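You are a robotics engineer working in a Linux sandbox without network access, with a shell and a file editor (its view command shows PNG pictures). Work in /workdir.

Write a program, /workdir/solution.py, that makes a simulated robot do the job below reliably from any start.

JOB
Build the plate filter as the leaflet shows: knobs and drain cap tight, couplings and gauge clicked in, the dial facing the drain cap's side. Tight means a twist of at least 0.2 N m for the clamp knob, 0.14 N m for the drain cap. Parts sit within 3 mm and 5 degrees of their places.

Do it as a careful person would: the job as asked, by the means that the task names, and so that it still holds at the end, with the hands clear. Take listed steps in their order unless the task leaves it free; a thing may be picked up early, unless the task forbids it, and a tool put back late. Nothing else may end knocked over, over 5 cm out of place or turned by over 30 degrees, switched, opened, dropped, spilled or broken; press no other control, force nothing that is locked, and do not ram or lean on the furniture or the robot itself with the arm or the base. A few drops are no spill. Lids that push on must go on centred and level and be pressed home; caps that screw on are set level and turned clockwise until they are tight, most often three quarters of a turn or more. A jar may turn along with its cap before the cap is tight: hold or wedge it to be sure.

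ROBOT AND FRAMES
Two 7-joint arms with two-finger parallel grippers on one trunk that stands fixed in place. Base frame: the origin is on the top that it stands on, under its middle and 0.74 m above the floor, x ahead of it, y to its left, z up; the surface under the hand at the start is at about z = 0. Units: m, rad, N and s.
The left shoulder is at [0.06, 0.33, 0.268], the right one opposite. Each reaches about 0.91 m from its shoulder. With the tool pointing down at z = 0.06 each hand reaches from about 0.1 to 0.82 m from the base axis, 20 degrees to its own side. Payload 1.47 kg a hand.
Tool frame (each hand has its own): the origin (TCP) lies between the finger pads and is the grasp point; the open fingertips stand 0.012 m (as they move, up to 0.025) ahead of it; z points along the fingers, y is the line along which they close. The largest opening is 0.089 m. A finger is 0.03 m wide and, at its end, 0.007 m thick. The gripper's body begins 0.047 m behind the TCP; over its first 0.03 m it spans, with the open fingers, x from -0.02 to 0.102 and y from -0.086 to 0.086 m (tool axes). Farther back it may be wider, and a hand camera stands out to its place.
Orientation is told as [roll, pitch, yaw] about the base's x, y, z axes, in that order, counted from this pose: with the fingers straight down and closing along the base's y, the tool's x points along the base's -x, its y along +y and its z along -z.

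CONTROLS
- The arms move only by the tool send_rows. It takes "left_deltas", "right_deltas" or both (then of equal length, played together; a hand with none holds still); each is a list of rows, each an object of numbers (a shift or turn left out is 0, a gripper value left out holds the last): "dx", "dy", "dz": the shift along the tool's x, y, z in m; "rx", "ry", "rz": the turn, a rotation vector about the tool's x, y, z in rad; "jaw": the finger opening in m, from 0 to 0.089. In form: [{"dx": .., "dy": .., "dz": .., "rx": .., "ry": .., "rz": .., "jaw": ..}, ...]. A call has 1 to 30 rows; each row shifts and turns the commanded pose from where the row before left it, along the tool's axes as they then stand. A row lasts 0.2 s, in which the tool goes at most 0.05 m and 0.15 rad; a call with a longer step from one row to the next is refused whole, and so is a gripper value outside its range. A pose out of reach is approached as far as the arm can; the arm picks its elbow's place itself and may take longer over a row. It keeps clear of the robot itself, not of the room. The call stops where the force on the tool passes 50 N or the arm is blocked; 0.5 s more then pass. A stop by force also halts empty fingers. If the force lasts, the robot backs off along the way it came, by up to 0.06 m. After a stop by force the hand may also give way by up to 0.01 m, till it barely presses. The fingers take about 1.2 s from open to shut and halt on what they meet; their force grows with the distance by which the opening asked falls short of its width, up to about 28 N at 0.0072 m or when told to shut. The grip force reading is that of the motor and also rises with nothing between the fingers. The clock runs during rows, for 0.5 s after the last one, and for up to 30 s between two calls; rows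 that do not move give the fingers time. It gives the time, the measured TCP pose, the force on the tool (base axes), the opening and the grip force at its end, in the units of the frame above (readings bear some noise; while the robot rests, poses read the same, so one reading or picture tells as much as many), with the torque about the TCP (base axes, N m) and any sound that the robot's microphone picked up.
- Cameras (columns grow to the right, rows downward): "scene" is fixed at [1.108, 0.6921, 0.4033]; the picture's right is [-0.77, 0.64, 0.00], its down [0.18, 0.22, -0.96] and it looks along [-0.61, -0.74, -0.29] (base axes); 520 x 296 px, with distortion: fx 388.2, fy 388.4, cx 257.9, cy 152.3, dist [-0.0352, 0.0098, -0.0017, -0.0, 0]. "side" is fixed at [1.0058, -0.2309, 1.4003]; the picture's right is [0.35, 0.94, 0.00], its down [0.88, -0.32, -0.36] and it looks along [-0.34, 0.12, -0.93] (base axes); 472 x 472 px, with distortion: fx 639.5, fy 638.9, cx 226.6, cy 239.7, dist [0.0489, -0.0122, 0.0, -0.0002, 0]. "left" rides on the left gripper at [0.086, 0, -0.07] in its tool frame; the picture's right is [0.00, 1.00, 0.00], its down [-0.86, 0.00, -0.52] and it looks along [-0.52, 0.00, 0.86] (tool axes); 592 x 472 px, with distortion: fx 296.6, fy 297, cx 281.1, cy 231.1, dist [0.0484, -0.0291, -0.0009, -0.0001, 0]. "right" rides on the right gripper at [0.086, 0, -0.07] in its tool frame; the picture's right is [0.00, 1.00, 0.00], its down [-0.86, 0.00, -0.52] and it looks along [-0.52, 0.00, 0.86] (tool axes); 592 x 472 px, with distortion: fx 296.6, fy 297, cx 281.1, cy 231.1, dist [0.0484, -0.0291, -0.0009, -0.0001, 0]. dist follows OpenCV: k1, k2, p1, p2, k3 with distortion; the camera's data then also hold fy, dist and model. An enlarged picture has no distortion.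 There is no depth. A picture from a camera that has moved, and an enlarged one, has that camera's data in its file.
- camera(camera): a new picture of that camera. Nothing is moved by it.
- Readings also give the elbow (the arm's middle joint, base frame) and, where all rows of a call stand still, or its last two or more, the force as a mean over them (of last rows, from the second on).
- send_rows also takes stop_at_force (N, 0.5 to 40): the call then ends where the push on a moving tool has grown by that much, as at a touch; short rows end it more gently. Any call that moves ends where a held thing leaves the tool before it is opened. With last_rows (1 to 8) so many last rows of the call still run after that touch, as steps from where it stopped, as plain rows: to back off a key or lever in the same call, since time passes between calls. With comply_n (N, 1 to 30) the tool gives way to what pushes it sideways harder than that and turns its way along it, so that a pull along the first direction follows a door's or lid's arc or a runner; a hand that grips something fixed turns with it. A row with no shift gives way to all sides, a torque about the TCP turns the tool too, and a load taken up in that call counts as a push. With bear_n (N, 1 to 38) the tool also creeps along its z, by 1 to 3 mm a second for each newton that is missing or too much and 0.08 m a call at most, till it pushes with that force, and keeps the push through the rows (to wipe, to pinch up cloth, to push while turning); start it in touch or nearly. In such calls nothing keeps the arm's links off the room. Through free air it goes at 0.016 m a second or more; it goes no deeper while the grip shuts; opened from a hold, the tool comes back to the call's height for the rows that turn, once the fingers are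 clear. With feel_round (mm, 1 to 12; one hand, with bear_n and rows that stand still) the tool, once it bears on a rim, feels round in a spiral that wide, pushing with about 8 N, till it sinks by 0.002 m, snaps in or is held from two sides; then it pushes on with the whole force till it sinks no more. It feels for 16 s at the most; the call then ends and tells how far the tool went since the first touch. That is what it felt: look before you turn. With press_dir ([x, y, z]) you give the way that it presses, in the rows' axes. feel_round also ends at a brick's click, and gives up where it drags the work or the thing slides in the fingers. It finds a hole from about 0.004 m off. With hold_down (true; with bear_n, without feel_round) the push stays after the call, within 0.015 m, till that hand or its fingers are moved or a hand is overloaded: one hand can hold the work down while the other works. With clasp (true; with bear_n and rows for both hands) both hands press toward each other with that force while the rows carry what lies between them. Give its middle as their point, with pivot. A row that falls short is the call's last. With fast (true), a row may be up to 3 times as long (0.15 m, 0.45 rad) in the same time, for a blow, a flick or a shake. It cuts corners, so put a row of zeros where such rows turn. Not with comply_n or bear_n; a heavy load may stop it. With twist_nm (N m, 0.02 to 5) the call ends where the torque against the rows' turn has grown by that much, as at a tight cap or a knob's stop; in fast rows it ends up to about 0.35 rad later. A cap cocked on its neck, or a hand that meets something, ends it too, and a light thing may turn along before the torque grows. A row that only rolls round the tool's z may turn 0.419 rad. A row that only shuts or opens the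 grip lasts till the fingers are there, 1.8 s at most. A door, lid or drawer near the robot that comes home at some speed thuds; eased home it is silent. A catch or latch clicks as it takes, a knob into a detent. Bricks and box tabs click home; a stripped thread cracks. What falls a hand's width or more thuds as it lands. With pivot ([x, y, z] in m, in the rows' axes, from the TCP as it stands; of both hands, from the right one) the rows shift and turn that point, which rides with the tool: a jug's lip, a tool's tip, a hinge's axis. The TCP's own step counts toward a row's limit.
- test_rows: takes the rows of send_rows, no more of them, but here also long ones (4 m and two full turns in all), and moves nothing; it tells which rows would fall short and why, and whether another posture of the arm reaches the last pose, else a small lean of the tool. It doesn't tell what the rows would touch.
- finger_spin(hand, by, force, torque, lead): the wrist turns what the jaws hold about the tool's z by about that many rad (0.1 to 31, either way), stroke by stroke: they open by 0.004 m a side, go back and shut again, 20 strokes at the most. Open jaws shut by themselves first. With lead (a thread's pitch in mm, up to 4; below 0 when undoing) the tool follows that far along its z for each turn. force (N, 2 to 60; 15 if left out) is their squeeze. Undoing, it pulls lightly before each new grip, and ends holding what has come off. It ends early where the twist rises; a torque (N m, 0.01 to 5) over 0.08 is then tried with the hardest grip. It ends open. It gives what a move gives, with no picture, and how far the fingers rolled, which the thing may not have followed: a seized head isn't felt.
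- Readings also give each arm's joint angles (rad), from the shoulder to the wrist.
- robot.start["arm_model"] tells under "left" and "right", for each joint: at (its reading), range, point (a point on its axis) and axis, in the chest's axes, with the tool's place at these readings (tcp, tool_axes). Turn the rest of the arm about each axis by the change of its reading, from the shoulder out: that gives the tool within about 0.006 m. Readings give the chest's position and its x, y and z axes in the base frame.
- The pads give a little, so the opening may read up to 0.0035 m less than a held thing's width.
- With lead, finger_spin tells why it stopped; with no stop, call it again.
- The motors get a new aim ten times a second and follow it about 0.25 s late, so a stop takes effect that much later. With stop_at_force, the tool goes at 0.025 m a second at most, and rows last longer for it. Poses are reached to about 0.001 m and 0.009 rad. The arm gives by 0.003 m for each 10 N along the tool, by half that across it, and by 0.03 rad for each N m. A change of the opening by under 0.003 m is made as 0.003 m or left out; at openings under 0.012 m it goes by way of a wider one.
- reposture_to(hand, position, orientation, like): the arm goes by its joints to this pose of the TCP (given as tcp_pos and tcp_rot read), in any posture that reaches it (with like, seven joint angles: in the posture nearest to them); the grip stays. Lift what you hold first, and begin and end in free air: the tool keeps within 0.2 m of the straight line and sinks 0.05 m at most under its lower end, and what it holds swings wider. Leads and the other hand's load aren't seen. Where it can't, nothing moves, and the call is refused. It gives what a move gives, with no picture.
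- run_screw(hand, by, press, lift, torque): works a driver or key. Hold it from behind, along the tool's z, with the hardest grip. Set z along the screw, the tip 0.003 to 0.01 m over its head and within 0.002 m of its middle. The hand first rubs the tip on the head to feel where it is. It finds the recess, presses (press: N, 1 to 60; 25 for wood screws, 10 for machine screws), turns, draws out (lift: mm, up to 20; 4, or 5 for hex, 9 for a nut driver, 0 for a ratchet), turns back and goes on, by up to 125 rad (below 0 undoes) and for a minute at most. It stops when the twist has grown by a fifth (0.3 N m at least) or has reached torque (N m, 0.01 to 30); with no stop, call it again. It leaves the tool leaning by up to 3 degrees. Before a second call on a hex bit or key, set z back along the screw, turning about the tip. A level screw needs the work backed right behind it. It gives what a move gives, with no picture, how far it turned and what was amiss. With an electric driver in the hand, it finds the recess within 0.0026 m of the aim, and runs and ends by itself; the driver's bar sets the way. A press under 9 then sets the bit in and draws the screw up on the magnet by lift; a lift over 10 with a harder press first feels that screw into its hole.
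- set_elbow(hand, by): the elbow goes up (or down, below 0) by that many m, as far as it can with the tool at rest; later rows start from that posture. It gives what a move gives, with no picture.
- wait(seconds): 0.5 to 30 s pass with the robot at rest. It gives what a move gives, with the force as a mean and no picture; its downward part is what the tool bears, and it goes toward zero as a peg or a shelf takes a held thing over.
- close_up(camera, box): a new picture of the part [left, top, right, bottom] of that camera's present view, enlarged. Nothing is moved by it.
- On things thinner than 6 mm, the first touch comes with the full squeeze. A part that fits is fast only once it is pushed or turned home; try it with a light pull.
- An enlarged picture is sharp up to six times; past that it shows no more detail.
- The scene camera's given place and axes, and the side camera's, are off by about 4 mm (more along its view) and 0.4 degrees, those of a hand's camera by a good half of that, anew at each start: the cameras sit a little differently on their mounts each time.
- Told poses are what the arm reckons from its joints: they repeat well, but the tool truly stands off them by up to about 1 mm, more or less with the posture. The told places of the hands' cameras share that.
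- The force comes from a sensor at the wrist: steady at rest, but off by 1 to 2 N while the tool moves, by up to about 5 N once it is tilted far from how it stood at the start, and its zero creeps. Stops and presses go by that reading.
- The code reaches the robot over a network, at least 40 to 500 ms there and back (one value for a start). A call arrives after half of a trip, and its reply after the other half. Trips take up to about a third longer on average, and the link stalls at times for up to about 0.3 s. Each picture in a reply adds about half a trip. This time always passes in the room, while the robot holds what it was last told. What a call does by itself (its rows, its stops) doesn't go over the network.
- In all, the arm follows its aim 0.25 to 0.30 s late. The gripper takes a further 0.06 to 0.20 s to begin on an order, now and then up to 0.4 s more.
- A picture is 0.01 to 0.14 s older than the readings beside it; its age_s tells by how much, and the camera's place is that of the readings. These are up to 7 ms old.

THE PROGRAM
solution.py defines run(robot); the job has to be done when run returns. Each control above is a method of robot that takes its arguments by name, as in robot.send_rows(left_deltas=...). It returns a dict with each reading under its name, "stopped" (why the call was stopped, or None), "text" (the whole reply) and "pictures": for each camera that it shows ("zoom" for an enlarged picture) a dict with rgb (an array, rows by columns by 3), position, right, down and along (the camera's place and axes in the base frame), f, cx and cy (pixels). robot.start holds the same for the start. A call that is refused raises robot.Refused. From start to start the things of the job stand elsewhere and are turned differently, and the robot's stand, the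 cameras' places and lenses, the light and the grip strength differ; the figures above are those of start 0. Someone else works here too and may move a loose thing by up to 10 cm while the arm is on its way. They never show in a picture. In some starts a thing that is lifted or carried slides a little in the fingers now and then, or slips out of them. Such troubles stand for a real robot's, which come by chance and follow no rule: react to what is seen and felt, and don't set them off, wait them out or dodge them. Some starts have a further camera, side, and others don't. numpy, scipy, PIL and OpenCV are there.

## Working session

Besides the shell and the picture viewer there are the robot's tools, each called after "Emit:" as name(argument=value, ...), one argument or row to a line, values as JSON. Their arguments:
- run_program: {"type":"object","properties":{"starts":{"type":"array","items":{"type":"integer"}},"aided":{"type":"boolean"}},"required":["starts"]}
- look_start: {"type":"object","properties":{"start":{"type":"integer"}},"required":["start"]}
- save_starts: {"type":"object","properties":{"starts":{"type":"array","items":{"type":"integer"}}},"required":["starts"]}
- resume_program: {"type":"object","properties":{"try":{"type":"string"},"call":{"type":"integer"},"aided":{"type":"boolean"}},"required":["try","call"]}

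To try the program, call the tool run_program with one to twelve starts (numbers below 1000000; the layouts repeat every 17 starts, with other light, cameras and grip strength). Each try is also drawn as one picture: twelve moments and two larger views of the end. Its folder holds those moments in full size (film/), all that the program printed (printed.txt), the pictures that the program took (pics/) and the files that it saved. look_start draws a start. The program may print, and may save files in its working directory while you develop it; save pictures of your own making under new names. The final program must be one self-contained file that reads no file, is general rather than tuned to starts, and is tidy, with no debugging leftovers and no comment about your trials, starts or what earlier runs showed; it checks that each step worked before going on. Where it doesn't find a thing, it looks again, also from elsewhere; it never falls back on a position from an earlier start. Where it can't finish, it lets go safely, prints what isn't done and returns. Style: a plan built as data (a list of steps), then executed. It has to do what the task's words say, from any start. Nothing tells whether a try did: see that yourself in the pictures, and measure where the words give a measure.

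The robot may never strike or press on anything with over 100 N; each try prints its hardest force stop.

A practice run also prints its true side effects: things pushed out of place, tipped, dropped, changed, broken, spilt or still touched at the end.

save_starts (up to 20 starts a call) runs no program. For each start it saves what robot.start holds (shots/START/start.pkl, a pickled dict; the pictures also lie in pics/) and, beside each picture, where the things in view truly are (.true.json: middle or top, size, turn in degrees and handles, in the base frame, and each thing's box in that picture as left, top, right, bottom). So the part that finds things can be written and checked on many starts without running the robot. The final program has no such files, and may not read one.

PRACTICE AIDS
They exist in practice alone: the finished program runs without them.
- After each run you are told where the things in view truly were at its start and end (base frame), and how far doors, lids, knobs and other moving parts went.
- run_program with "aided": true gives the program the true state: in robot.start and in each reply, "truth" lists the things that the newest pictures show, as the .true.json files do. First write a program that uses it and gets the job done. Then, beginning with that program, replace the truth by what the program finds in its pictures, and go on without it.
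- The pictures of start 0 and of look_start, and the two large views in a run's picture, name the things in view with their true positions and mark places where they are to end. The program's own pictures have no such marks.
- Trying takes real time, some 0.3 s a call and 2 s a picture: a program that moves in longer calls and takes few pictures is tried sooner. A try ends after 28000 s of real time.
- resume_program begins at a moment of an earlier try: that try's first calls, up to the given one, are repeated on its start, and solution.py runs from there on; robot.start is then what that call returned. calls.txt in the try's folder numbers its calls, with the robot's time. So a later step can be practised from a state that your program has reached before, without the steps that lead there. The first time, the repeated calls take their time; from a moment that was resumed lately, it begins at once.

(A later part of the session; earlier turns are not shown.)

```bash
cd /workdir; ls; wc -l src/*.py
```

```text
__pycache__
build.py
cal.py
col.py
cov.py
dev.py
dims.py
dims2.py
drift.py
ds.pkl
ds.py
e1.py
e2.py
ed.py
ex.py
fx.py
ikk.py
kin.py
lf.py
mk.py
mont.py
off.py
pics
pm.py
q.py
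runs
s1004.pkl
sc.py
shots
solution.py
src
src_032
src_035
src_036
src_037
src_041
start0
t1.py
t10.py
t11.py
t2.py
t3.py
t4.py
t5.py
t6.py
t7.py
t8.py
t9.py
tb.py
trace.py.txt
tri.py
tt.py
up.py
up2.py
v
xl.py
    85 src/a_geometry.py
   270 src/b_shapes.py
   161 src/c_fit.py
   265 src/d_search.py
   364 src/e_arm.py
   163 src/f_clutter.py
   254 src/g_bench.py
   120 src/h_routes.py
   285 src/i_carry.py
   229 src/j_fasten.py
    74 src/k_plan.py
  2270 total
```

```bash
cd /workdir; grep -n "SHORT" src/*.py; diff -r src src_041 | head -200
```

```text
src/i_carry.py:6:SHORT = {"plate": 1.8 * MM, "head": 2 * MM, "pad": 6.5 * MM, "knob": 1.5 * MM, "cap": 2.5 * MM,
src/i_carry.py:136:        if way_in(arm, tool, SHORT[kind.family] if route.final else 10 * MM):
diff -r src/b_shapes.py src_041/b_shapes.py
247d246
< SHADE, PLAIN = ("shade",), ("plain",)
250c249
<     Kind("drain plate", "plate", PLATE, 2, LIGHT, (LIGHT, PLAIN), (22, 8, 9), (900, 9000)),
---
>     Kind("drain plate", "plate", PLATE, 2, LIGHT, (LIGHT,), (22, 8, 9), (900, 9000)),
252,254c251,253
<     Kind("fine pad", "pad", PAD, 3, LIGHT, (("white",), LIGHT, PLAIN), (20, 5, 6), (500, 5000)),
<     Kind("head", "head", head_shape(), 1, LIGHT + DARK, (LIGHT, LIGHT + DARK, PLAIN), (24, 13, 14), (900, 9000)),
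<     Kind("knob", "knob", knob_shape(), 2, DARK + ("steel",), (DARK + ("steel",), SHADE), (11, 20, 30), (40, 1900)),
---
>     Kind("fine pad", "pad", PAD, 3, LIGHT, (("white",), LIGHT), (20, 5, 6), (500, 5000)),
>     Kind("head", "head", head_shape(), 1, LIGHT + DARK, (LIGHT, LIGHT + DARK), (24, 13, 14), (900, 9000)),
>     Kind("knob", "knob", knob_shape(), 2, DARK + ("steel",), (DARK + ("steel",), ("shade",)), (11, 20, 30), (40, 1900)),
diff -r src/d_search.py src_041/d_search.py
38,43d37
< def plain_mask(view):
<     """Light stretches cut apart along all edges: that parts a light thing from the shiny base that it lies on."""
<     steepness = sum(cv2.Sobel(view.tones, cv2.CV_32F, *d, scale=1 / 8) ** 2 for d in ((1, 0), (0, 1))).sum(axis=2)
<     return cv2.erode(colour_mask(view, LIGHT) & (steepness < 0.1), np.ones((3, 3)))
< 
< 
45,46c39,40
<     if names in (SHADE, PLAIN):
<         return shade_mask(view) if names == SHADE else plain_mask(view)
---
>     if names == ("shade",):
>         return shade_mask(view)
diff -r src/i_carry.py src_041/i_carry.py
16d15
< FEELER = grip(0, 6)      # the shut fingertips on top of a pad
31,39d29
< def hold_from_above(bench, part, grip, spins):
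<     """The easiest hold of either arm on a part that stands in its seat."""
<     pose, clutter = upright_on(part.pose, part.pose), bench.clutter(part)
<     holds = [hold for arm in bench.arms if (hold := best_hold(clutter, arm, grip, pose, spins, (NARROW,)))]
<     if not holds:
<         raise Trouble(f"there is no clear way down to the {part.kind.name}")
<     return min(holds, key=lambda hold: hold.cost + 0.5 * hold.arm.parked())
< 
< 
184,198d173
< def feels_bare(bench, kind, seat):
<     """Whether a plate lacks its pad. Where both are of one colour the eye can't tell, so the fingertips feel for it."""
<     plates = [p for p in bench.built if p.kind.family == "plate"]
<     if kind.family != "pad" or not set(kind.colours) & set(plates[-1].kind.colours):
<         return False
<     pose = bench.base @ seat
<     hold = hold_from_above(bench, bench.built_at(kind, seat) or Part(kind, pose), FEELER, spread(12))
<     arm, top = hold.arm, frame(hold.tool[:3, :3], pose[:3, 3] + Z * FEELER.tool[2, 3])
<     bench.go(arm, raised(top, 0.02), 0.0, [top])
<     arm.move(raised(top, -5 * MM), shift=3 * MM, stop_at_force=TOUCH)
<     depth = -arm.height_over(top)
<     withdraw(arm, 0.0)
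<     return depth > 3 * MM
< 
< 
201c176
<     if bench.built_at(kind, seat) is None and kind in bench.missing() and not feels_bare(bench, kind, seat):
---
>     if bench.built_at(kind, seat) is None and kind in bench.missing():
242,244d216
<         if feels_bare(bench, kind, seat):
<             bench.built.remove(part)
<             raise Astray(f"the {kind.name} is not in its plate")
diff -r src/j_fasten.py src_041/j_fasten.py
156a157,165
> def hold_from_above(bench, part, grip, spins):
>     """The easiest hold of either arm on a part that stands in its seat."""
>     pose, clutter = upright_on(part.pose, part.pose), bench.clutter(part)
>     holds = [hold for arm in bench.arms if (hold := best_hold(clutter, arm, grip, pose, spins, (NARROW,)))]
>     if not holds:
>         raise Trouble(f"there is no clear way down to the {part.kind.name}")
>     return min(holds, key=lambda hold: hold.cost + 0.5 * hold.arm.parked())
> 
> 
```

```bash
cd /workdir; cat src/i_carry.py
```

```text
# ---------------------------------------------------------------- carrying a part to its seat

SQUEEZE = {"pad": 4 * MM}
SHORT = {"plate": 1.8 * MM, "head": 2 * MM, "pad": 6.5 * MM, "knob": 1.5 * MM, "cap": 2.5 * MM,
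         "coupling": PLUG * MM - 5 * MM, "gauge": PLUG * MM - 5 * MM}     # a part that gets this near its seat is in it
PLAY = {        # how far from its seat a seated part may seem to be: across, below, above (mm), and its tilt
    "plate": (3.2, 3, 2.8, 0.05), "head": (3.2, 3, 2.8, 0.05), "pad": (2.8, 3.5, 4.5, 0.06), "cap": (3.2, 3.5, 2.8, 0.12),
    "knob": (4, 12, 3, 0.15), "coupling": (5, 3, 11, 0.3), "gauge": (5, 3, 11, 0.3),
}
STACKED = ("plate", "pad", "head")
IN_HAND = np.array([1.5 * MM, 0.7 * MM, 1.0 * MM, 0.01, 0.05, 0.03])
NUDGES = [0 * X] + [radius * heading(angle) for radius in (0.7 * MM, 1.3 * MM) for angle in np.radians([0, 180, 120, 300, 60, 240])]
TOUCH = 3.5
FEELER = grip(0, 6)      # the shut fingertips on top of a pad
GIVE_DOWN, GIVE_ACROSS = 0.6 * MM, 0.15 * MM      # by which the arm yields for each newton


def reach_down(bench, arm, tool, opening, above=0.035):
    """Bring the open fingers down to a pose, feeling for anything in their way."""
    bench.go(arm, raised(tool, above), opening, [tool])
    arm.settle(raised(tool, above))
    for _ in range(2):
        if arm.move(tool, shift=4 * MM, stop_at_force=TOUCH + 1) or arm.height_over(tool) < 1.5 * MM:
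            return
    arm.shunned.append(tool)
    raise Astray("something is in the fingers' way")


def hold_from_above(bench, part, grip, spins):
    """The easiest hold of either arm on a part that stands in its seat."""
    pose, clutter = upright_on(part.pose, part.pose), bench.clutter(part)
    holds = [hold for arm in bench.arms if (hold := best_hold(clutter, arm, grip, pose, spins, (NARROW,)))]
    if not holds:
        raise Trouble(f"there is no clear way down to the {part.kind.name}")
    return min(holds, key=lambda hold: hold.cost + 0.5 * hold.arm.parked())


def withdraw(arm, opening, by=0.035):
    arm.load = None
    arm.set_jaw(opening)
    arm.move(raised(arm.aim, by), shift=12 * MM)


def take(bench, part, hold):
    arm, width = hold.arm, hold.grip.width
    reach_down(bench, arm, hold.tool, hold.opening)
    arm.set_jaw(width - SQUEEZE.get(part.kind.family, 7.5 * MM))
    if not -3 * MM < arm.opening - width < 3.5 * MM:
        arm.shunned.append(hold.tool)
        raise Trouble(f"the fingers missed the {part.kind.name}")
    held = inverse(arm.pose) @ squared_up(part.kind, part.pose)
    bench.loose.remove(part)
    arm.load = Part(part.kind, shifted(held, -Y * (inverse(arm.pose) @ hold.tool)[1, 3]))
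    arm.move(raised(arm.aim, 0.03), shift=10 * MM)


def check_load(bench, arm):
    """Measure how the load sits in the fingers now: it may slide and pivot, and the gauge may roll on its rim."""
    kind, pose = arm.load.kind, arm.pose @ arm.load.pose
    view = arm.look(apply(pose, kind.shape.middle), kind.shape.reach + 0.008)
    view.in_the_way = bench.things()
    axes, rolls = axes_from(pose[:3, 2], arm.pose[:3, 1]), kind.family == "gauge"
    slack = IN_HAND * (1, 1, 1, 1 + 9 * rolls, 1, 1)
    best = fit(kind.shape, pose, [view], slack, COARSE[1 - rolls:], axes)
    for shift, pivot in itertools.product((0, 4 * MM, -4 * MM), (0, 0.2, -0.2)) if best[1] < SURE + 0.08 else ():
        guess = arm.pose @ frame(turn(Y * pivot), X * shift) @ arm.load.pose
        trial = fit(kind.shape, guess, [view], 2 * slack, COARSE, axes)
        if trial[1] > best[1] + 0.07:
            best = trial
    if best[1] > LIKELY:
        arm.load.pose = inverse(arm.pose) @ best[0]


def check_base(bench, arm, place):
    """Measure the base from here, or the head if the place is on it. Gives how that differs from what was known."""
    head = next((p for p in bench.built if p.kind.family == "head" and flat_distance(p.middle, place) < 0.02), None)
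    shape, known = (head.kind.shape, head.pose) if head else (BASE, bench.base)
    view = arm.look(place, 0.07 if head else 0.1)
    view.in_the_way = bench.things(head)[1:] + arm.carried(arm.pose)
    seen, score = fit(shape, known, [view], STANDING, COARSE[1:])
    if score < LIKELY:
        return bench.recover_base(arm)
    change = seen @ inverse(known)
    bench.set_base(change @ bench.base)
    return change


def lower(arm, tool, short):
    """Lower the load gently; where it catches, try a hair to one side, away from what pushes it. Gives whether it got there."""
    centre, zero = raised(tool, -0.5 * MM), arm.force
    for nudge in NUDGES:
        goal = shifted(centre, nudge)
        if nudge.any():
            arm.move(raised(goal, arm.height_over(goal) + 1.2 * MM), shift=2 * MM)
            centre = shifted(centre, (arm.force - zero) * LEVEL * GIVE_ACROSS)
        arm.move(goal, shift=3 * MM, stop_at_force=TOUCH)
        if arm.height_over(tool) < short:
            return True
    return False


def feel_in(arm, tool, short):
    """Lower the load onto the rim of its seat and feel round till it sinks in. Gives whether it did."""
    arm.move(tool, shift=3 * MM, stop_at_force=TOUCH)
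    if arm.height_over(tool) > short:
        arm.send([{"dz": 0.0}], bear_n=9, feel_round=3, press_dir=(-Z @ arm.pose[:3, :3]).tolist())
        if flat_distance(arm.pose[:3, 3], tool[:3, 3]) > 3.5 * MM:      # the load has tipped in the fingers: draw it upright
            arm.move(raised(tool, arm.height_over(tool) + MM), shift=2 * MM, stop_at_force=3 * TOUCH)
            return False
    return arm.height_over(tool) < short


def put_down(bench, route):
    """Line the load up over its seat by eye and lower it there. The fingers stay shut."""
    arm, kind = route.put.arm, route.part.kind
    on_base = inverse(bench.base) @ spun(route.seat, route.put.spin - route.pick.spin)
    on_rods = route.final and kind.family in ("plate", "head")
    above = (ROD_TOP + 8) * MM - on_base[2, 3] if on_rods else 0.022
    tool = spun(route.seat, route.put.spin) @ route.put.grip.tool
    bench.go(arm, raised(tool, above), then=[tool])
    for _ in range(3):
        check_load(bench, arm)
        seat = bench.base @ on_base
        if route.final:
            seat = check_base(bench, arm, seat[:3, 3]) @ seat
        tool = seat @ inverse(arm.load.pose)
        if apart(tool, route.put.tool)[1] > 0.1 and bench.clutter().gaps(arm, tool, route.put.opening)[0] < 0:
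            raise Trouble(f"the {kind.name} has turned in the fingers")
        if apart(raised(tool, above), arm.pose)[0] > 0.01:
            bench.go(arm, raised(tool, above))
            continue
        arm.settle(raised(tool, above), finely=route.final)
        way_in = feel_in if route.final and kind.family not in STACKED else lower
        if way_in(arm, tool, SHORT[kind.family] if route.final else 10 * MM):
            return
        arm.move(raised(arm.aim, above - arm.height_over(tool)), shift=8 * MM)
    raise Trouble(f"the {kind.name} would not go down into place")


def let_go(arm, parts, width):
    part = Part(arm.load.kind, arm.pose @ arm.load.pose)
    parts.append(part)
    withdraw(arm, width + NARROW)
    return part


def sight(bench, arm, part, twice=False):
    """Measure a part on the filter; one that stands up from it is looked at aslant."""
    kind, point, slack = part.kind, part.middle, LOOSE * (0.3, 0.3, 0.3, 0.2, 0.2, 1)
    if twice:
        views = bench.look_twice(arm, point, kind.shape.reach + 0.012, arm.pose, part)
    else:
        leans = (0.35, 0, -0.3) if kind.family in STACKED else (-0.1, -0.3)
        pose = next(bench.viewpoints(arm, point, 0.17, arm.pose, part, leans), arm.pose)
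        views = [bench.look_from(arm, pose, point, kind.shape.reach + 0.012, part)]
    spins = (0, -0.35, 0.35) if kind.family in ("knob", "gauge") else (0,)
    return max((measure(kind, spun(part.pose, spin), views, COARSE, slack) for spin in spins), key=lambda p: p.score), views


def is_seated(seen, seat):
    across, below, above, tilt = PLAY[seen.kind.family]
    x, y, z = (seen.pose[:3, 3] - seat[:3, 3]) / MM
    return seen.score > LIKELY and np.hypot(x, y) < across and -below < z < above and tilt_of(seen.pose) < tilt


def confirm_seated(bench, arm, part, seat):
    """See that a part that was let go of lies in its seat. If not, it counts as loose again."""
    for twice in (False, True):
        seen, views = sight(bench, arm, part, twice)
        if is_seated(seen, seat):
            part.pose = raised(seen.pose, (seat[2, 3] - seen.pose[2, 3]) * (part.kind.family in STACKED))
            return
    bench.built.remove(part)
    seen = max(seen, recognise(part.kind, part.middle, views, seat[2, 3], 0.012), key=lambda p: p.score)
    if seen.score > SURE:
        bench.loose.append(seen)
    else:
        bench.lost.append(part.middle)
    raise Trouble(f"the {part.kind.name} did not stay in its seat")


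def feels_bare(bench, kind, seat):
    """Whether a plate lacks its pad. Where both are of one colour the eye can't tell, so the fingertips feel for it."""
    plates = [p for p in bench.built if p.kind.family == "plate"]
    if kind.family != "pad" or not set(kind.colours) & set(plates[-1].kind.colours):
        return False
    pose = bench.base @ seat
    hold = hold_from_above(bench, bench.built_at(kind, seat) or Part(kind, pose), FEELER, spread(12))
    arm, top = hold.arm, frame(hold.tool[:3, :3], pose[:3, 3] + Z * FEELER.tool[2, 3])
    bench.go(arm, raised(top, 0.02), 0.0, [top])
    arm.move(raised(top, -5 * MM), shift=3 * MM, stop_at_force=TOUCH)
    depth = -arm.height_over(top)
    withdraw(arm, 0.0)
    return depth > 3 * MM


def in_seat(bench, kind, seat):
    """The part in a seat, if any. One that has gone missing may have dropped into it, or onto it."""
    if bench.built_at(kind, seat) is None and kind in bench.missing() and not feels_bare(bench, kind, seat):
        pose = bench.base @ seat
        seen, views = sight(bench, bench.arm_for(pose[:3, 3]), Part(kind, pose), twice=True)
        seen = max(seen, recognise(kind, seen.middle, views, pose[2, 3], 0.012), key=lambda p: p.score)
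        if seen.score > SURE + 0.05 and (is_seated(seen, pose) or seen.pose[2, 3] > pose[2, 3]):
            (bench.built if is_seated(seen, pose) else bench.loose).append(seen)
    return bench.built_at(kind, seat)


def choose_route(bench, kind, seat):
    """The way for a part of this kind, planned anew once the part has been seen from close by."""
    for _ in range(5):
        parts = bench.stock_of(kind)
        route = best_route(bench, parts, seat, bench.arms)
        part = route.part if route else min(parts, key=lambda p: p.score)
        arm = route.pick.arm if route else bench.nearest_arm(part.middle)
        if bench.examine(arm, part, route.pick.tool if route else arm.pose, max(route.pick.opening if route else 0, 0.05)):
            if route := best_route(bench, [part], seat, [arm]):
                return route
    raise Trouble(f"there is no clear way to take the {kind.name} to its place")


def bring(bench, kind, seat):
    """Get a part into its seat, by way of the mat if need be. Gives the route, with the part still held."""
    for _ in range(5):
        route = choose_route(bench, kind, bench.base @ seat)
        take(bench, route.part, route.pick)
        put_down(bench, route)
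        if route.final:
            return route
        let_go(route.put.arm, bench.loose, route.put.grip.width)
    raise Trouble(f"the {kind.name} won't lie so that it can be fitted")


def fit_part(bench, kind, seat):
    """Lay a part in its seat and see that it stays there."""
    part = in_seat(bench, kind, seat)
    arm = bench.arm_for(apply(bench.base, seat[:3, 3]))
    if part is None:
        put = bring(bench, kind, seat).put
        arm, part = put.arm, let_go(put.arm, bench.built, put.grip.width)
        if feels_bare(bench, kind, seat):
            bench.built.remove(part)
            raise Astray(f"the {kind.name} is not in its plate")
    confirm_seated(bench, arm, part, bench.base @ seat)


def seated(bench, kind, seat):
    """The part in a seat; if it has come out, it is fitted again."""
    if bench.built_at(kind, seat) is None:
        fit_part(bench, kind, seat)
    return bench.built_at(kind, seat)


def lay_aside(bench, arm):
    """Put the load down on a free spot of the mat, turned as it would rest there."""
    kind, clutter = arm.load.kind, bench.clutter()
    now = arm.pose @ arm.load.pose
    hold = Grip(inverse(arm.load.pose), arm.opening, 0)
    for spot in free_spots(bench, clutter, kind):
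        for R in sorted(rests(kind), key=lambda R: np.linalg.norm(rotvec_of(R.T @ now[:3, :3]))):
            pose = lying_at(kind, R, spot)
            put = best_hold(clutter, arm, hold, pose, spins_of(kind, pose), (NARROW,))
            if put and put.cost < 2.5:
                bench.go(arm, raised(put.tool, 0.022))
                arm.move(raised(put.tool, -2 * MM), shift=3 * MM, stop_at_force=TOUCH)
                let_go(arm, bench.loose, arm.opening)
                return
    raise Trouble(f"there is no room to put the {kind.name} down")


def clear_hands(bench, trouble):
    """After trouble: get the hands up and empty, and note where things may have gone astray."""
    for arm in (arm for arm in bench.arms if not arm.parked()):
        if arm.load and not isinstance(trouble, Slipped):
            try:
                lay_aside(bench, arm)
                continue
            except Slipped:
                pass
            except Trouble:
                arm.move(raised(arm.aim, -arm.aim[2, 3]), shift=5 * MM, stop_at_force=TOUCH)
        if arm.load or isinstance(trouble, Astray):
            bench.lost.append(arm.pose[:3, 3])
        withdraw(arm, max(arm.opening, arm.jaw + 7.5 * MM) + NARROW)
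```

```bash
cd /workdir; cat src/d_search.py; cat t11.py
```

```text
# ---------------------------------------------------------------- searching pictures

MAT_COLOUR = np.array([113.0, 145.0, 125.0])
PALETTE = (     # name, log(red / green), log(blue / green), green; with the mat brought to its own colour
    ("green", -0.25, -0.15, 145), ("green", -0.38, -0.2, 100), ("green", -0.32, -0.18, 55), ("green", -0.2, -0.12, 185),
    ("orange", 0.46, -0.68, 138), ("orange", 0.62, -1.0, 90), ("brown", 0.25, -0.35, 131),
    ("yellow", 0.12, -0.8, 190), ("yellow", 0.17, -1.2, 110), ("yellow", 0.1, -0.9, 70),
    ("red", 0.75, -0.05, 80), ("red", 1.2, 0.0, 40), ("blue", -0.4, 0.45, 110), ("blue", -0.7, 0.8, 55),
    ("white", 0, -0.04, 225), ("steel", 0, 0, 135), ("grey", 0, 0.02, 82), ("black", -0.03, 0, 40),
)
COLOUR_NAMES = np.array([entry[0] for entry in PALETTE])


def colour_features(rgb):
    log = np.log(np.asarray(rgb, np.float32) + 2)
    return np.stack([log[..., 0] - log[..., 1], log[..., 2] - log[..., 1], 0.3 * log[..., 1]], axis=-1)


def balanced(view):
    """The picture with its camera's colour cast taken out, and its own exposure if the mat shows in it."""
    rgb = cv2.GaussianBlur(view.rgb.astype(np.float32), (0, 0), 1.0) * view.gains
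    sample = rgb[::4, ::4].reshape(-1, 3)
    mat = np.linalg.norm((colour_features(sample) - colour_features(MAT_COLOUR))[:, :2], axis=1) < 0.07
    return rgb * (MAT_COLOUR[1] / np.percentile(sample[mat, 1], 60) if mat.mean() > 0.04 else 1)


def shade_mask(view):
    """Small spots that are much darker than a dark ground, as round a black thing on the bench top."""
    grey = cv2.GaussianBlur(view.rgb.mean(axis=2).astype(np.float32), (0, 0), 1.5)
    size = int(0.012 * view.f / view.eye[2]) | 1
    ground = cv2.morphologyEx(grey, cv2.MORPH_CLOSE, np.ones((size, size)))
    spots = ((grey < 0.72 * ground) & (colour_mask(view, DARK) > 0)).astype(np.uint8)
    return cv2.morphologyEx(spots, cv2.MORPH_CLOSE, np.ones((size, size)))


def plain_mask(view):
    """Light stretches cut apart along all edges: that parts a light thing from the shiny base that it lies on."""
    steepness = sum(cv2.Sobel(view.tones, cv2.CV_32F, *d, scale=1 / 8) ** 2 for d in ((1, 0), (0, 1))).sum(axis=2)
    return cv2.erode(colour_mask(view, LIGHT) & (steepness < 0.1), np.ones((3, 3)))


def colour_mask(view, names):
    if names in (SHADE, PLAIN):
        return shade_mask(view) if names == SHADE else plain_mask(view)
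    if view.labels is None:
        centres = np.array([(r, b, 0.3 * np.log(g + 2)) for _, r, b, g in PALETTE], np.float32)
        view.labels = np.argmax(colour_features(balanced(view)) @ centres.T - 0.5 * np.sum(centres ** 2, axis=1), axis=-1)
    return np.isin(COLOUR_NAMES, names)[view.labels].astype(np.uint8)


def mat_gains(views, base):
    """Channel gains that bring the mat, as one camera sees it, to its own colour."""
    grid = np.array(list(itertools.product(range(MAT[0] + 9, MAT[1], 12), range(MAT[2] + 9, MAT[3], 12), [0])))
    points = apply(base, grid * MM)
    colours = np.vstack([v.sample(v.rgb, v.project(points)[0][None])[0][v.shows(points)] for v in views]).astype(float)
    green = colours[:, 1] > 0.54 * (colours[:, 0] + colours[:, 2])
    return (MAT_COLOUR / np.median(colours[green] if green.sum() > 50 else colours, axis=0)).astype(np.float32)


def patches(view, names, areas, height):
    """Where the patches of these colours lie, if their area (mm^2) suits."""
    mask = cv2.morphologyEx(colour_mask(view, names), cv2.MORPH_CLOSE, np.ones((3, 3)))
    _, _, stats, centres = cv2.connectedComponentsWithStats(mask)
    places = view.on_level(centres[1:], height)
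    rays = places - view.eye
    depth = rays @ view.camera[:3, 2]
    area = stats[1:, cv2.CC_STAT_AREA] * (depth / view.f / MM) ** 2 * depth / np.abs(rays[:, 2])
    return places[(area > areas[0]) & (area < areas[1]) & view.shows(places)]


def edge_maps(view):
    """For eight directions: how clearly an edge runs across that direction near each pixel."""
    if view.maps is None:
        gx, gy = (cv2.Sobel(view.tones, cv2.CV_32F, *d, scale=1 / 8) for d in ((1, 0), (0, 1)))
        energy = [np.sum((gx * np.cos(a) + gy * np.sin(a)) ** 2, axis=2, dtype=np.float32) for a in np.arange(8) * np.pi / 8]
        spread = max(0.8, 0.8 * MM * view.f / (view.eye[2] - 0.02))
        maps = [np.maximum(energy[k] - 3 * energy[k - 4], 0) for k in range(8)]
        view.maps = np.array([cv2.GaussianBlur(m / (m + 0.25 ** 2), (0, 0), spread) for m in maps])
    return view.maps


def sweep(shape, pose, views, shifts):
    """Score a shape at many shifts of a pose. Gives the best score and its pose."""
    total, count = np.zeros(len(shifts)), 0
    middle = apply(pose, shape.middle)
    for view in views:
        eye = apply(inverse(pose), view.eye)
        points, tangents = (a[::2] for a in shape.edges_from(eye))
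        keep = ~shape.hides(points, eye)
        pixels = view.project(apply(pose, points[keep]))[0]
        along = view.project(apply(pose, points[keep] + 1e-4 * tangents[keep]))[0] - pixels
        direction = np.round(np.arctan2(-along[:, 0], along[:, 1]) / (np.pi / 8)).astype(int) % 8
        moves = view.project(middle + shifts)[0] - view.project(middle)[0]
        maps = edge_maps(view)
        u, v = (np.clip(np.rint(pixels[:, k] + moves[:, k, None]).astype(np.int32), 0, maps.shape[2 - k] - 1) for k in (0, 1))
        total += maps[direction, v, u].sum(axis=1)
        count += len(pixels)
    best = np.argmax(total)
    return total[best] / max(count, 1), shifted(pose, shifts[best])


def shift_grid(reach, heights, step=2 * MM):
    run = np.arange(-reach, reach + step / 2, step)
    return np.array(list(itertools.product(run, run, heights)))


def rests(kind):
    """The ways that a kind of part can lie on a level top, as rotations."""
    upright, lying, over = np.eye(3), turn(Y * np.pi / 2), turn(Y * np.pi)
    leaning = turn(Y * np.radians(76))
    ways = {"plate": [(upright, 24, np.pi)], "head": [(upright, 24, np.pi)], "pad": [(upright, 1, 0)],
            "knob": [(upright, 4, np.pi / 3), (leaning @ turn(Z * np.pi / 6), 18, 2 * np.pi), (over, 4, np.pi / 3)],
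            "cap": [(upright, 1, 0), (lying, 9, np.pi)],
            "coupling": [(lying, 24, 2 * np.pi)], "gauge": [(lying, 30, 2 * np.pi)]}[kind.family]
    return [turn(Z * yaw) @ R for R, count, whole in ways for yaw in spread(count, whole)]


def resting(kind, R, place, level):
    """The pose of a part that is turned by R and rests on a level, its coloured stretch over place."""
    _, foot, top = kind.painted
    pose = frame(R, place - R @ Z * (foot + top) / 2 * MM)
    return shifted(pose, Z * (level - apply(pose, kind.shape.skin)[:, 2].min()))


def colour_share(kind, pose, views, colours=None, stretch=None):
    """How much of a stretch of the part's axis has the colours in the pictures."""
    radius, foot, top = stretch or kind.painted
    ring = circle(radius)[::2]
    points = apply(pose, np.array([(x, y, h) for x, y in ring for h in (foot, top)]) * MM)
    shares = []
    for view in views:
        if view.shows(points).mean() > 0.6:
            area = np.zeros(view.rgb.shape[:2], np.uint8)
            cv2.fillConvexPoly(area, cv2.convexHull(np.rint(view.project(points)[0]).astype(np.int32)), 1)
            shares.append(colour_mask(view, colours or kind.colours)[area > 0].mean())
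    return float(np.mean(shares)) if shares else 0.0


def right_way_round(kind, pose, views):
    """The gauge's outline is the same from the front and the back: tell them by the face that shows."""
    if kind.family != "gauge":
        return pose
    dial, votes = pose @ SIDEWAYS, 0.0
    for view in views:
        facing = unit(view.eye - dial[:3, 3]) @ dial[:3, 2]
        face = shifted(dial, dial[:3, 2] * np.sign(facing) * 9 * MM)
        if abs(facing) > 0.4 and view.shows(face[None, :3, 3]).all():
            votes += facing * (colour_share(kind, face, [view], LIGHT, (13, -0.5, 0.5)) - 0.5)
    return spun(pose, np.pi) if votes < 0 else pose


LOOSE = np.array([5 * MM] * 3 + [0.15, 0.15, 0.2])


def measure(kind, guess, views, scales=COARSE, slack=LOOSE):
    """A Part fitted to the pictures from a guess at its pose, scored by its edges and its colour."""
    pose, score = fit(kind.shape, guess, views, slack, scales)
    colour_hidden = kind.family == "gauge" and abs(pose[2, 2]) > 0.8
    share = 1.0 if colour_hidden else colour_share(kind, pose, views) / 0.6
    return Part(kind, right_way_round(kind, pose, views), score * min(1.0, share))


def polished(part, views):
    """The best fit close about a part's pose: a shadow or a highlight may have drawn the first one aside."""
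    for _ in range(2):
        about = frame(p=part.middle)
        guesses = [raised(part.pose, side * 3 * MM) for side in (-1, 1)]
        guesses += [spun(about, side * 0.13) @ inverse(about) @ part.pose for side in (-1, 1) if part.kind.family != "pad"]
        guesses += [spun(part.pose, side * 0.4) for side in (-1, 1) if part.kind.family == "gauge"]
        best = max((measure(part.kind, guess, views, FINE) for guess in guesses), key=lambda p: p.score)
        if best.score < part.score + 0.02:
            break
        part = best
    return part


def levelled(pose, error=0.035):
    """A pose that is upright but for the error of measuring, made quite upright."""
    return frame(swing(pose[:3, 2], Z) @ pose[:3, :3], pose[:3, 3]) if angle_between(pose[:3, 2], Z) < error else pose


def recognise(kind, place, views, level, reach):
    """The best fit of a kind of part about a place, as a Part."""
    views = [v for v in views if v.shows(place + 0.012 * np.array([X, Y, -X, -Y])).sum() >= 3]
    views = sorted(views, key=lambda v: np.linalg.norm(v.project(place)[0] - np.array(v.rgb.shape[1::-1]) / 2))[:3]
    if not views:
        return Part(kind, frame(p=place))
    shifts = shift_grid(reach, np.array([-8, -2, 3, 8]) * MM if len(views) > 1 else [0])
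    guesses = sorted((sweep(kind.shape, resting(kind, R, place, level), views, shifts) for R in rests(kind)), key=lambda g: -g[0])
    part = max((measure(kind, guess, views, COARSE[1:4]) for _, guess in guesses[:4]), key=lambda p: p.score)
    return polished(part, views) if 0.3 < part.score < 0.7 else part


def overlap(a, b):
    """Whether two parts would take up the same room."""
    return any(p.kind.shape.distance(apply(inverse(p.pose), q.middle)) < 5 * MM for p, q in ((a, b), (b, a)))


def find_parts(views, kinds, base, leaflet, known, least):
    """Search the pictures for loose parts of these kinds, best first, leaving out what is known."""
    level, found = base[2, 3], []
    for kind in kinds:
        places = [(p, floor) for floor in (level, level + BASE_TOP * MM) for names in kind.cues for v in views
                  for p in patches(v, names, kind.blob, floor + 0.012)]
        tried = []
        for place, floor in places:
            x, y, _ = apply(inverse(base), place) / MM
            in_the_air = floor > level and BASE.distance(np.array([x, y, 10]) * MM) > 0
            off_bench = not (MAT[0] - 150 < x < MAT[1] + 55 and MAT[2] - 70 < y < MAT[3] + 80)
            behind = leaflet is not None and np.all(np.abs(apply(inverse(leaflet), place)[:2] + (0.2, 0)) < (0.2, 0.215))
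            on_port = kind.family == "coupling" and np.hypot(x - PORT_X, abs(y) - PORT_SPAN) < 16
            if in_the_air or off_bench or behind or on_port or any(flat_distance(place, p) < 0.008 for p in tried):
                continue
            if any(p.score > 0.6 and p.kind.shape.distance(apply(inverse(p.pose), place)) < 2 * MM
                   for p in (*known, *found) if kind.family != "head" or p.kind.family != "plate" or p in known):
                continue
            tried.append(place)
            part = recognise(kind, place, views, floor, 0.02 if kind.family in ("head", "knob") else 0.012)
            if part.score > least and BASE.distance(apply(inverse(base), part.middle)) > 2 * MM:
                found.append(part)
    chosen = []
    for part in sorted(found, key=lambda p: -p.score):
        if not any(overlap(part, other) for other in (*known, *chosen)):
            chosen.append(part)
    return chosen


def find_base(views):
    """The base's pose and its score, from a red and a blue patch that lie as far apart as its ports."""
    best = (None, 0.0)
    height = (MAT_THICKNESS + PORT_TOP - 5) * MM
    for view in views:
        for red, blue in itertools.product(*(patches(view, (name,), (80, 1100), height) for name in ("red", "blue"))):
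            if abs(np.linalg.norm(blue - red) - 2 * PORT_SPAN * MM) < 0.012:
                R = axes_from(Z, blue - red)
                guess = frame(R, (red + blue) / 2 - R @ (PORT_X, 0, PORT_TOP - 5) * MM)
                trial = fit(BASE, guess, [view], np.array([5 * MM, 5 * MM, 2 * MM, 0.003, 0.003, 0.05]), COARSE[:3])
                best = max(best, trial, key=lambda t: t[1])
    return best


def find_leaflet(views, base):
    """The place of the leaflet's lower edge: light within the board's border, dark outside it. None if unseen."""
    along, up = np.linspace(-200, 200, 17), np.array([15, 40, 70, 100])
    within = [(0, y, 7) for y in along] + [(0, side * 204, h) for side in (-1, 1) for h in up]
    within = apply(LEAFLET_LEAN, np.array(within) * MM)
    around = np.array([(7, y, 0) for y in along] + [(x, side * 217, 0) for side in (-1, 1) for x in (0, -8, -16, -24)]) * MM
    points, signs = np.vstack([within, around]), np.repeat([1.0, -1.0], len(within))
    shifts = np.array(list(itertools.product(np.arange(-330, -125, 4), np.arange(-200, 201, 8), [-MAT_THICKNESS]))) * MM
    light = [cv2.morphologyEx(colour_mask(v, LIGHT), cv2.MORPH_CLOSE, np.ones((7, 7))) for v in views]
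    best = (None, 0.45)
    for yaw in np.radians(np.arange(-24, 25, 1.5)):
        world = apply(base, (points @ turn(Z * yaw).T)[None] + shifts[:, None])
        votes, looks = np.zeros(world.shape[:2]), np.zeros(world.shape[:2])
        for view, mask in zip(views, light):
            u, v = np.rint(view.project(world)[0]).astype(int).transpose(2, 0, 1)
            seen = (u >= 0) & (u < mask.shape[1]) & (v >= 0) & (v < mask.shape[0])
            votes[seen] += mask[v[seen], u[seen]] - 0.5
            looks += seen
        score = np.mean(2 * signs * votes / np.maximum(looks, 1), axis=1)
        if score.max() > best[1]:
            best = (base @ frame(turn(Z * yaw), shifts[np.argmax(score)]), score.max())
    return best[0]
__name__='x'
exec(open('/workdir/t9.py').read())
def fp(T): return '(%.0f %.0f %.0f|t%.0f)'%(*(T[:3,3]*1000),np.degrees(tilt_of(T)))
st=pickle.load(open('runs/042_start1004/step10.pkl','rb')); built=[Part(KINDS[a],p,s) for a,p,s in st['built']]
for n in(628,670):
    V,base,leaflet=views_of('runs/042_start1004/stock%04d.pkl'%n)
    for v in V: v.in_the_way=[(BASE,base)]+[(p.kind.shape,p.pose) for p in built]
    print(n,[(round(p.score,2),fp(p.pose)) for p in find_parts(V,[KINDS['fine pad']],base,leaflet,built,0.2)])
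    print([np.round(p*1000) for v in V for p in patches(v,PLAIN,(500,5000),0.041) if np.linalg.norm(p[:2]-(0.516,0.051))<0.03])
    p=recognise(KINDS['fine pad'],np.array([0.516,0.051,0.041]),V,0.029,0.012); print(p.score,fp(p.pose))
```

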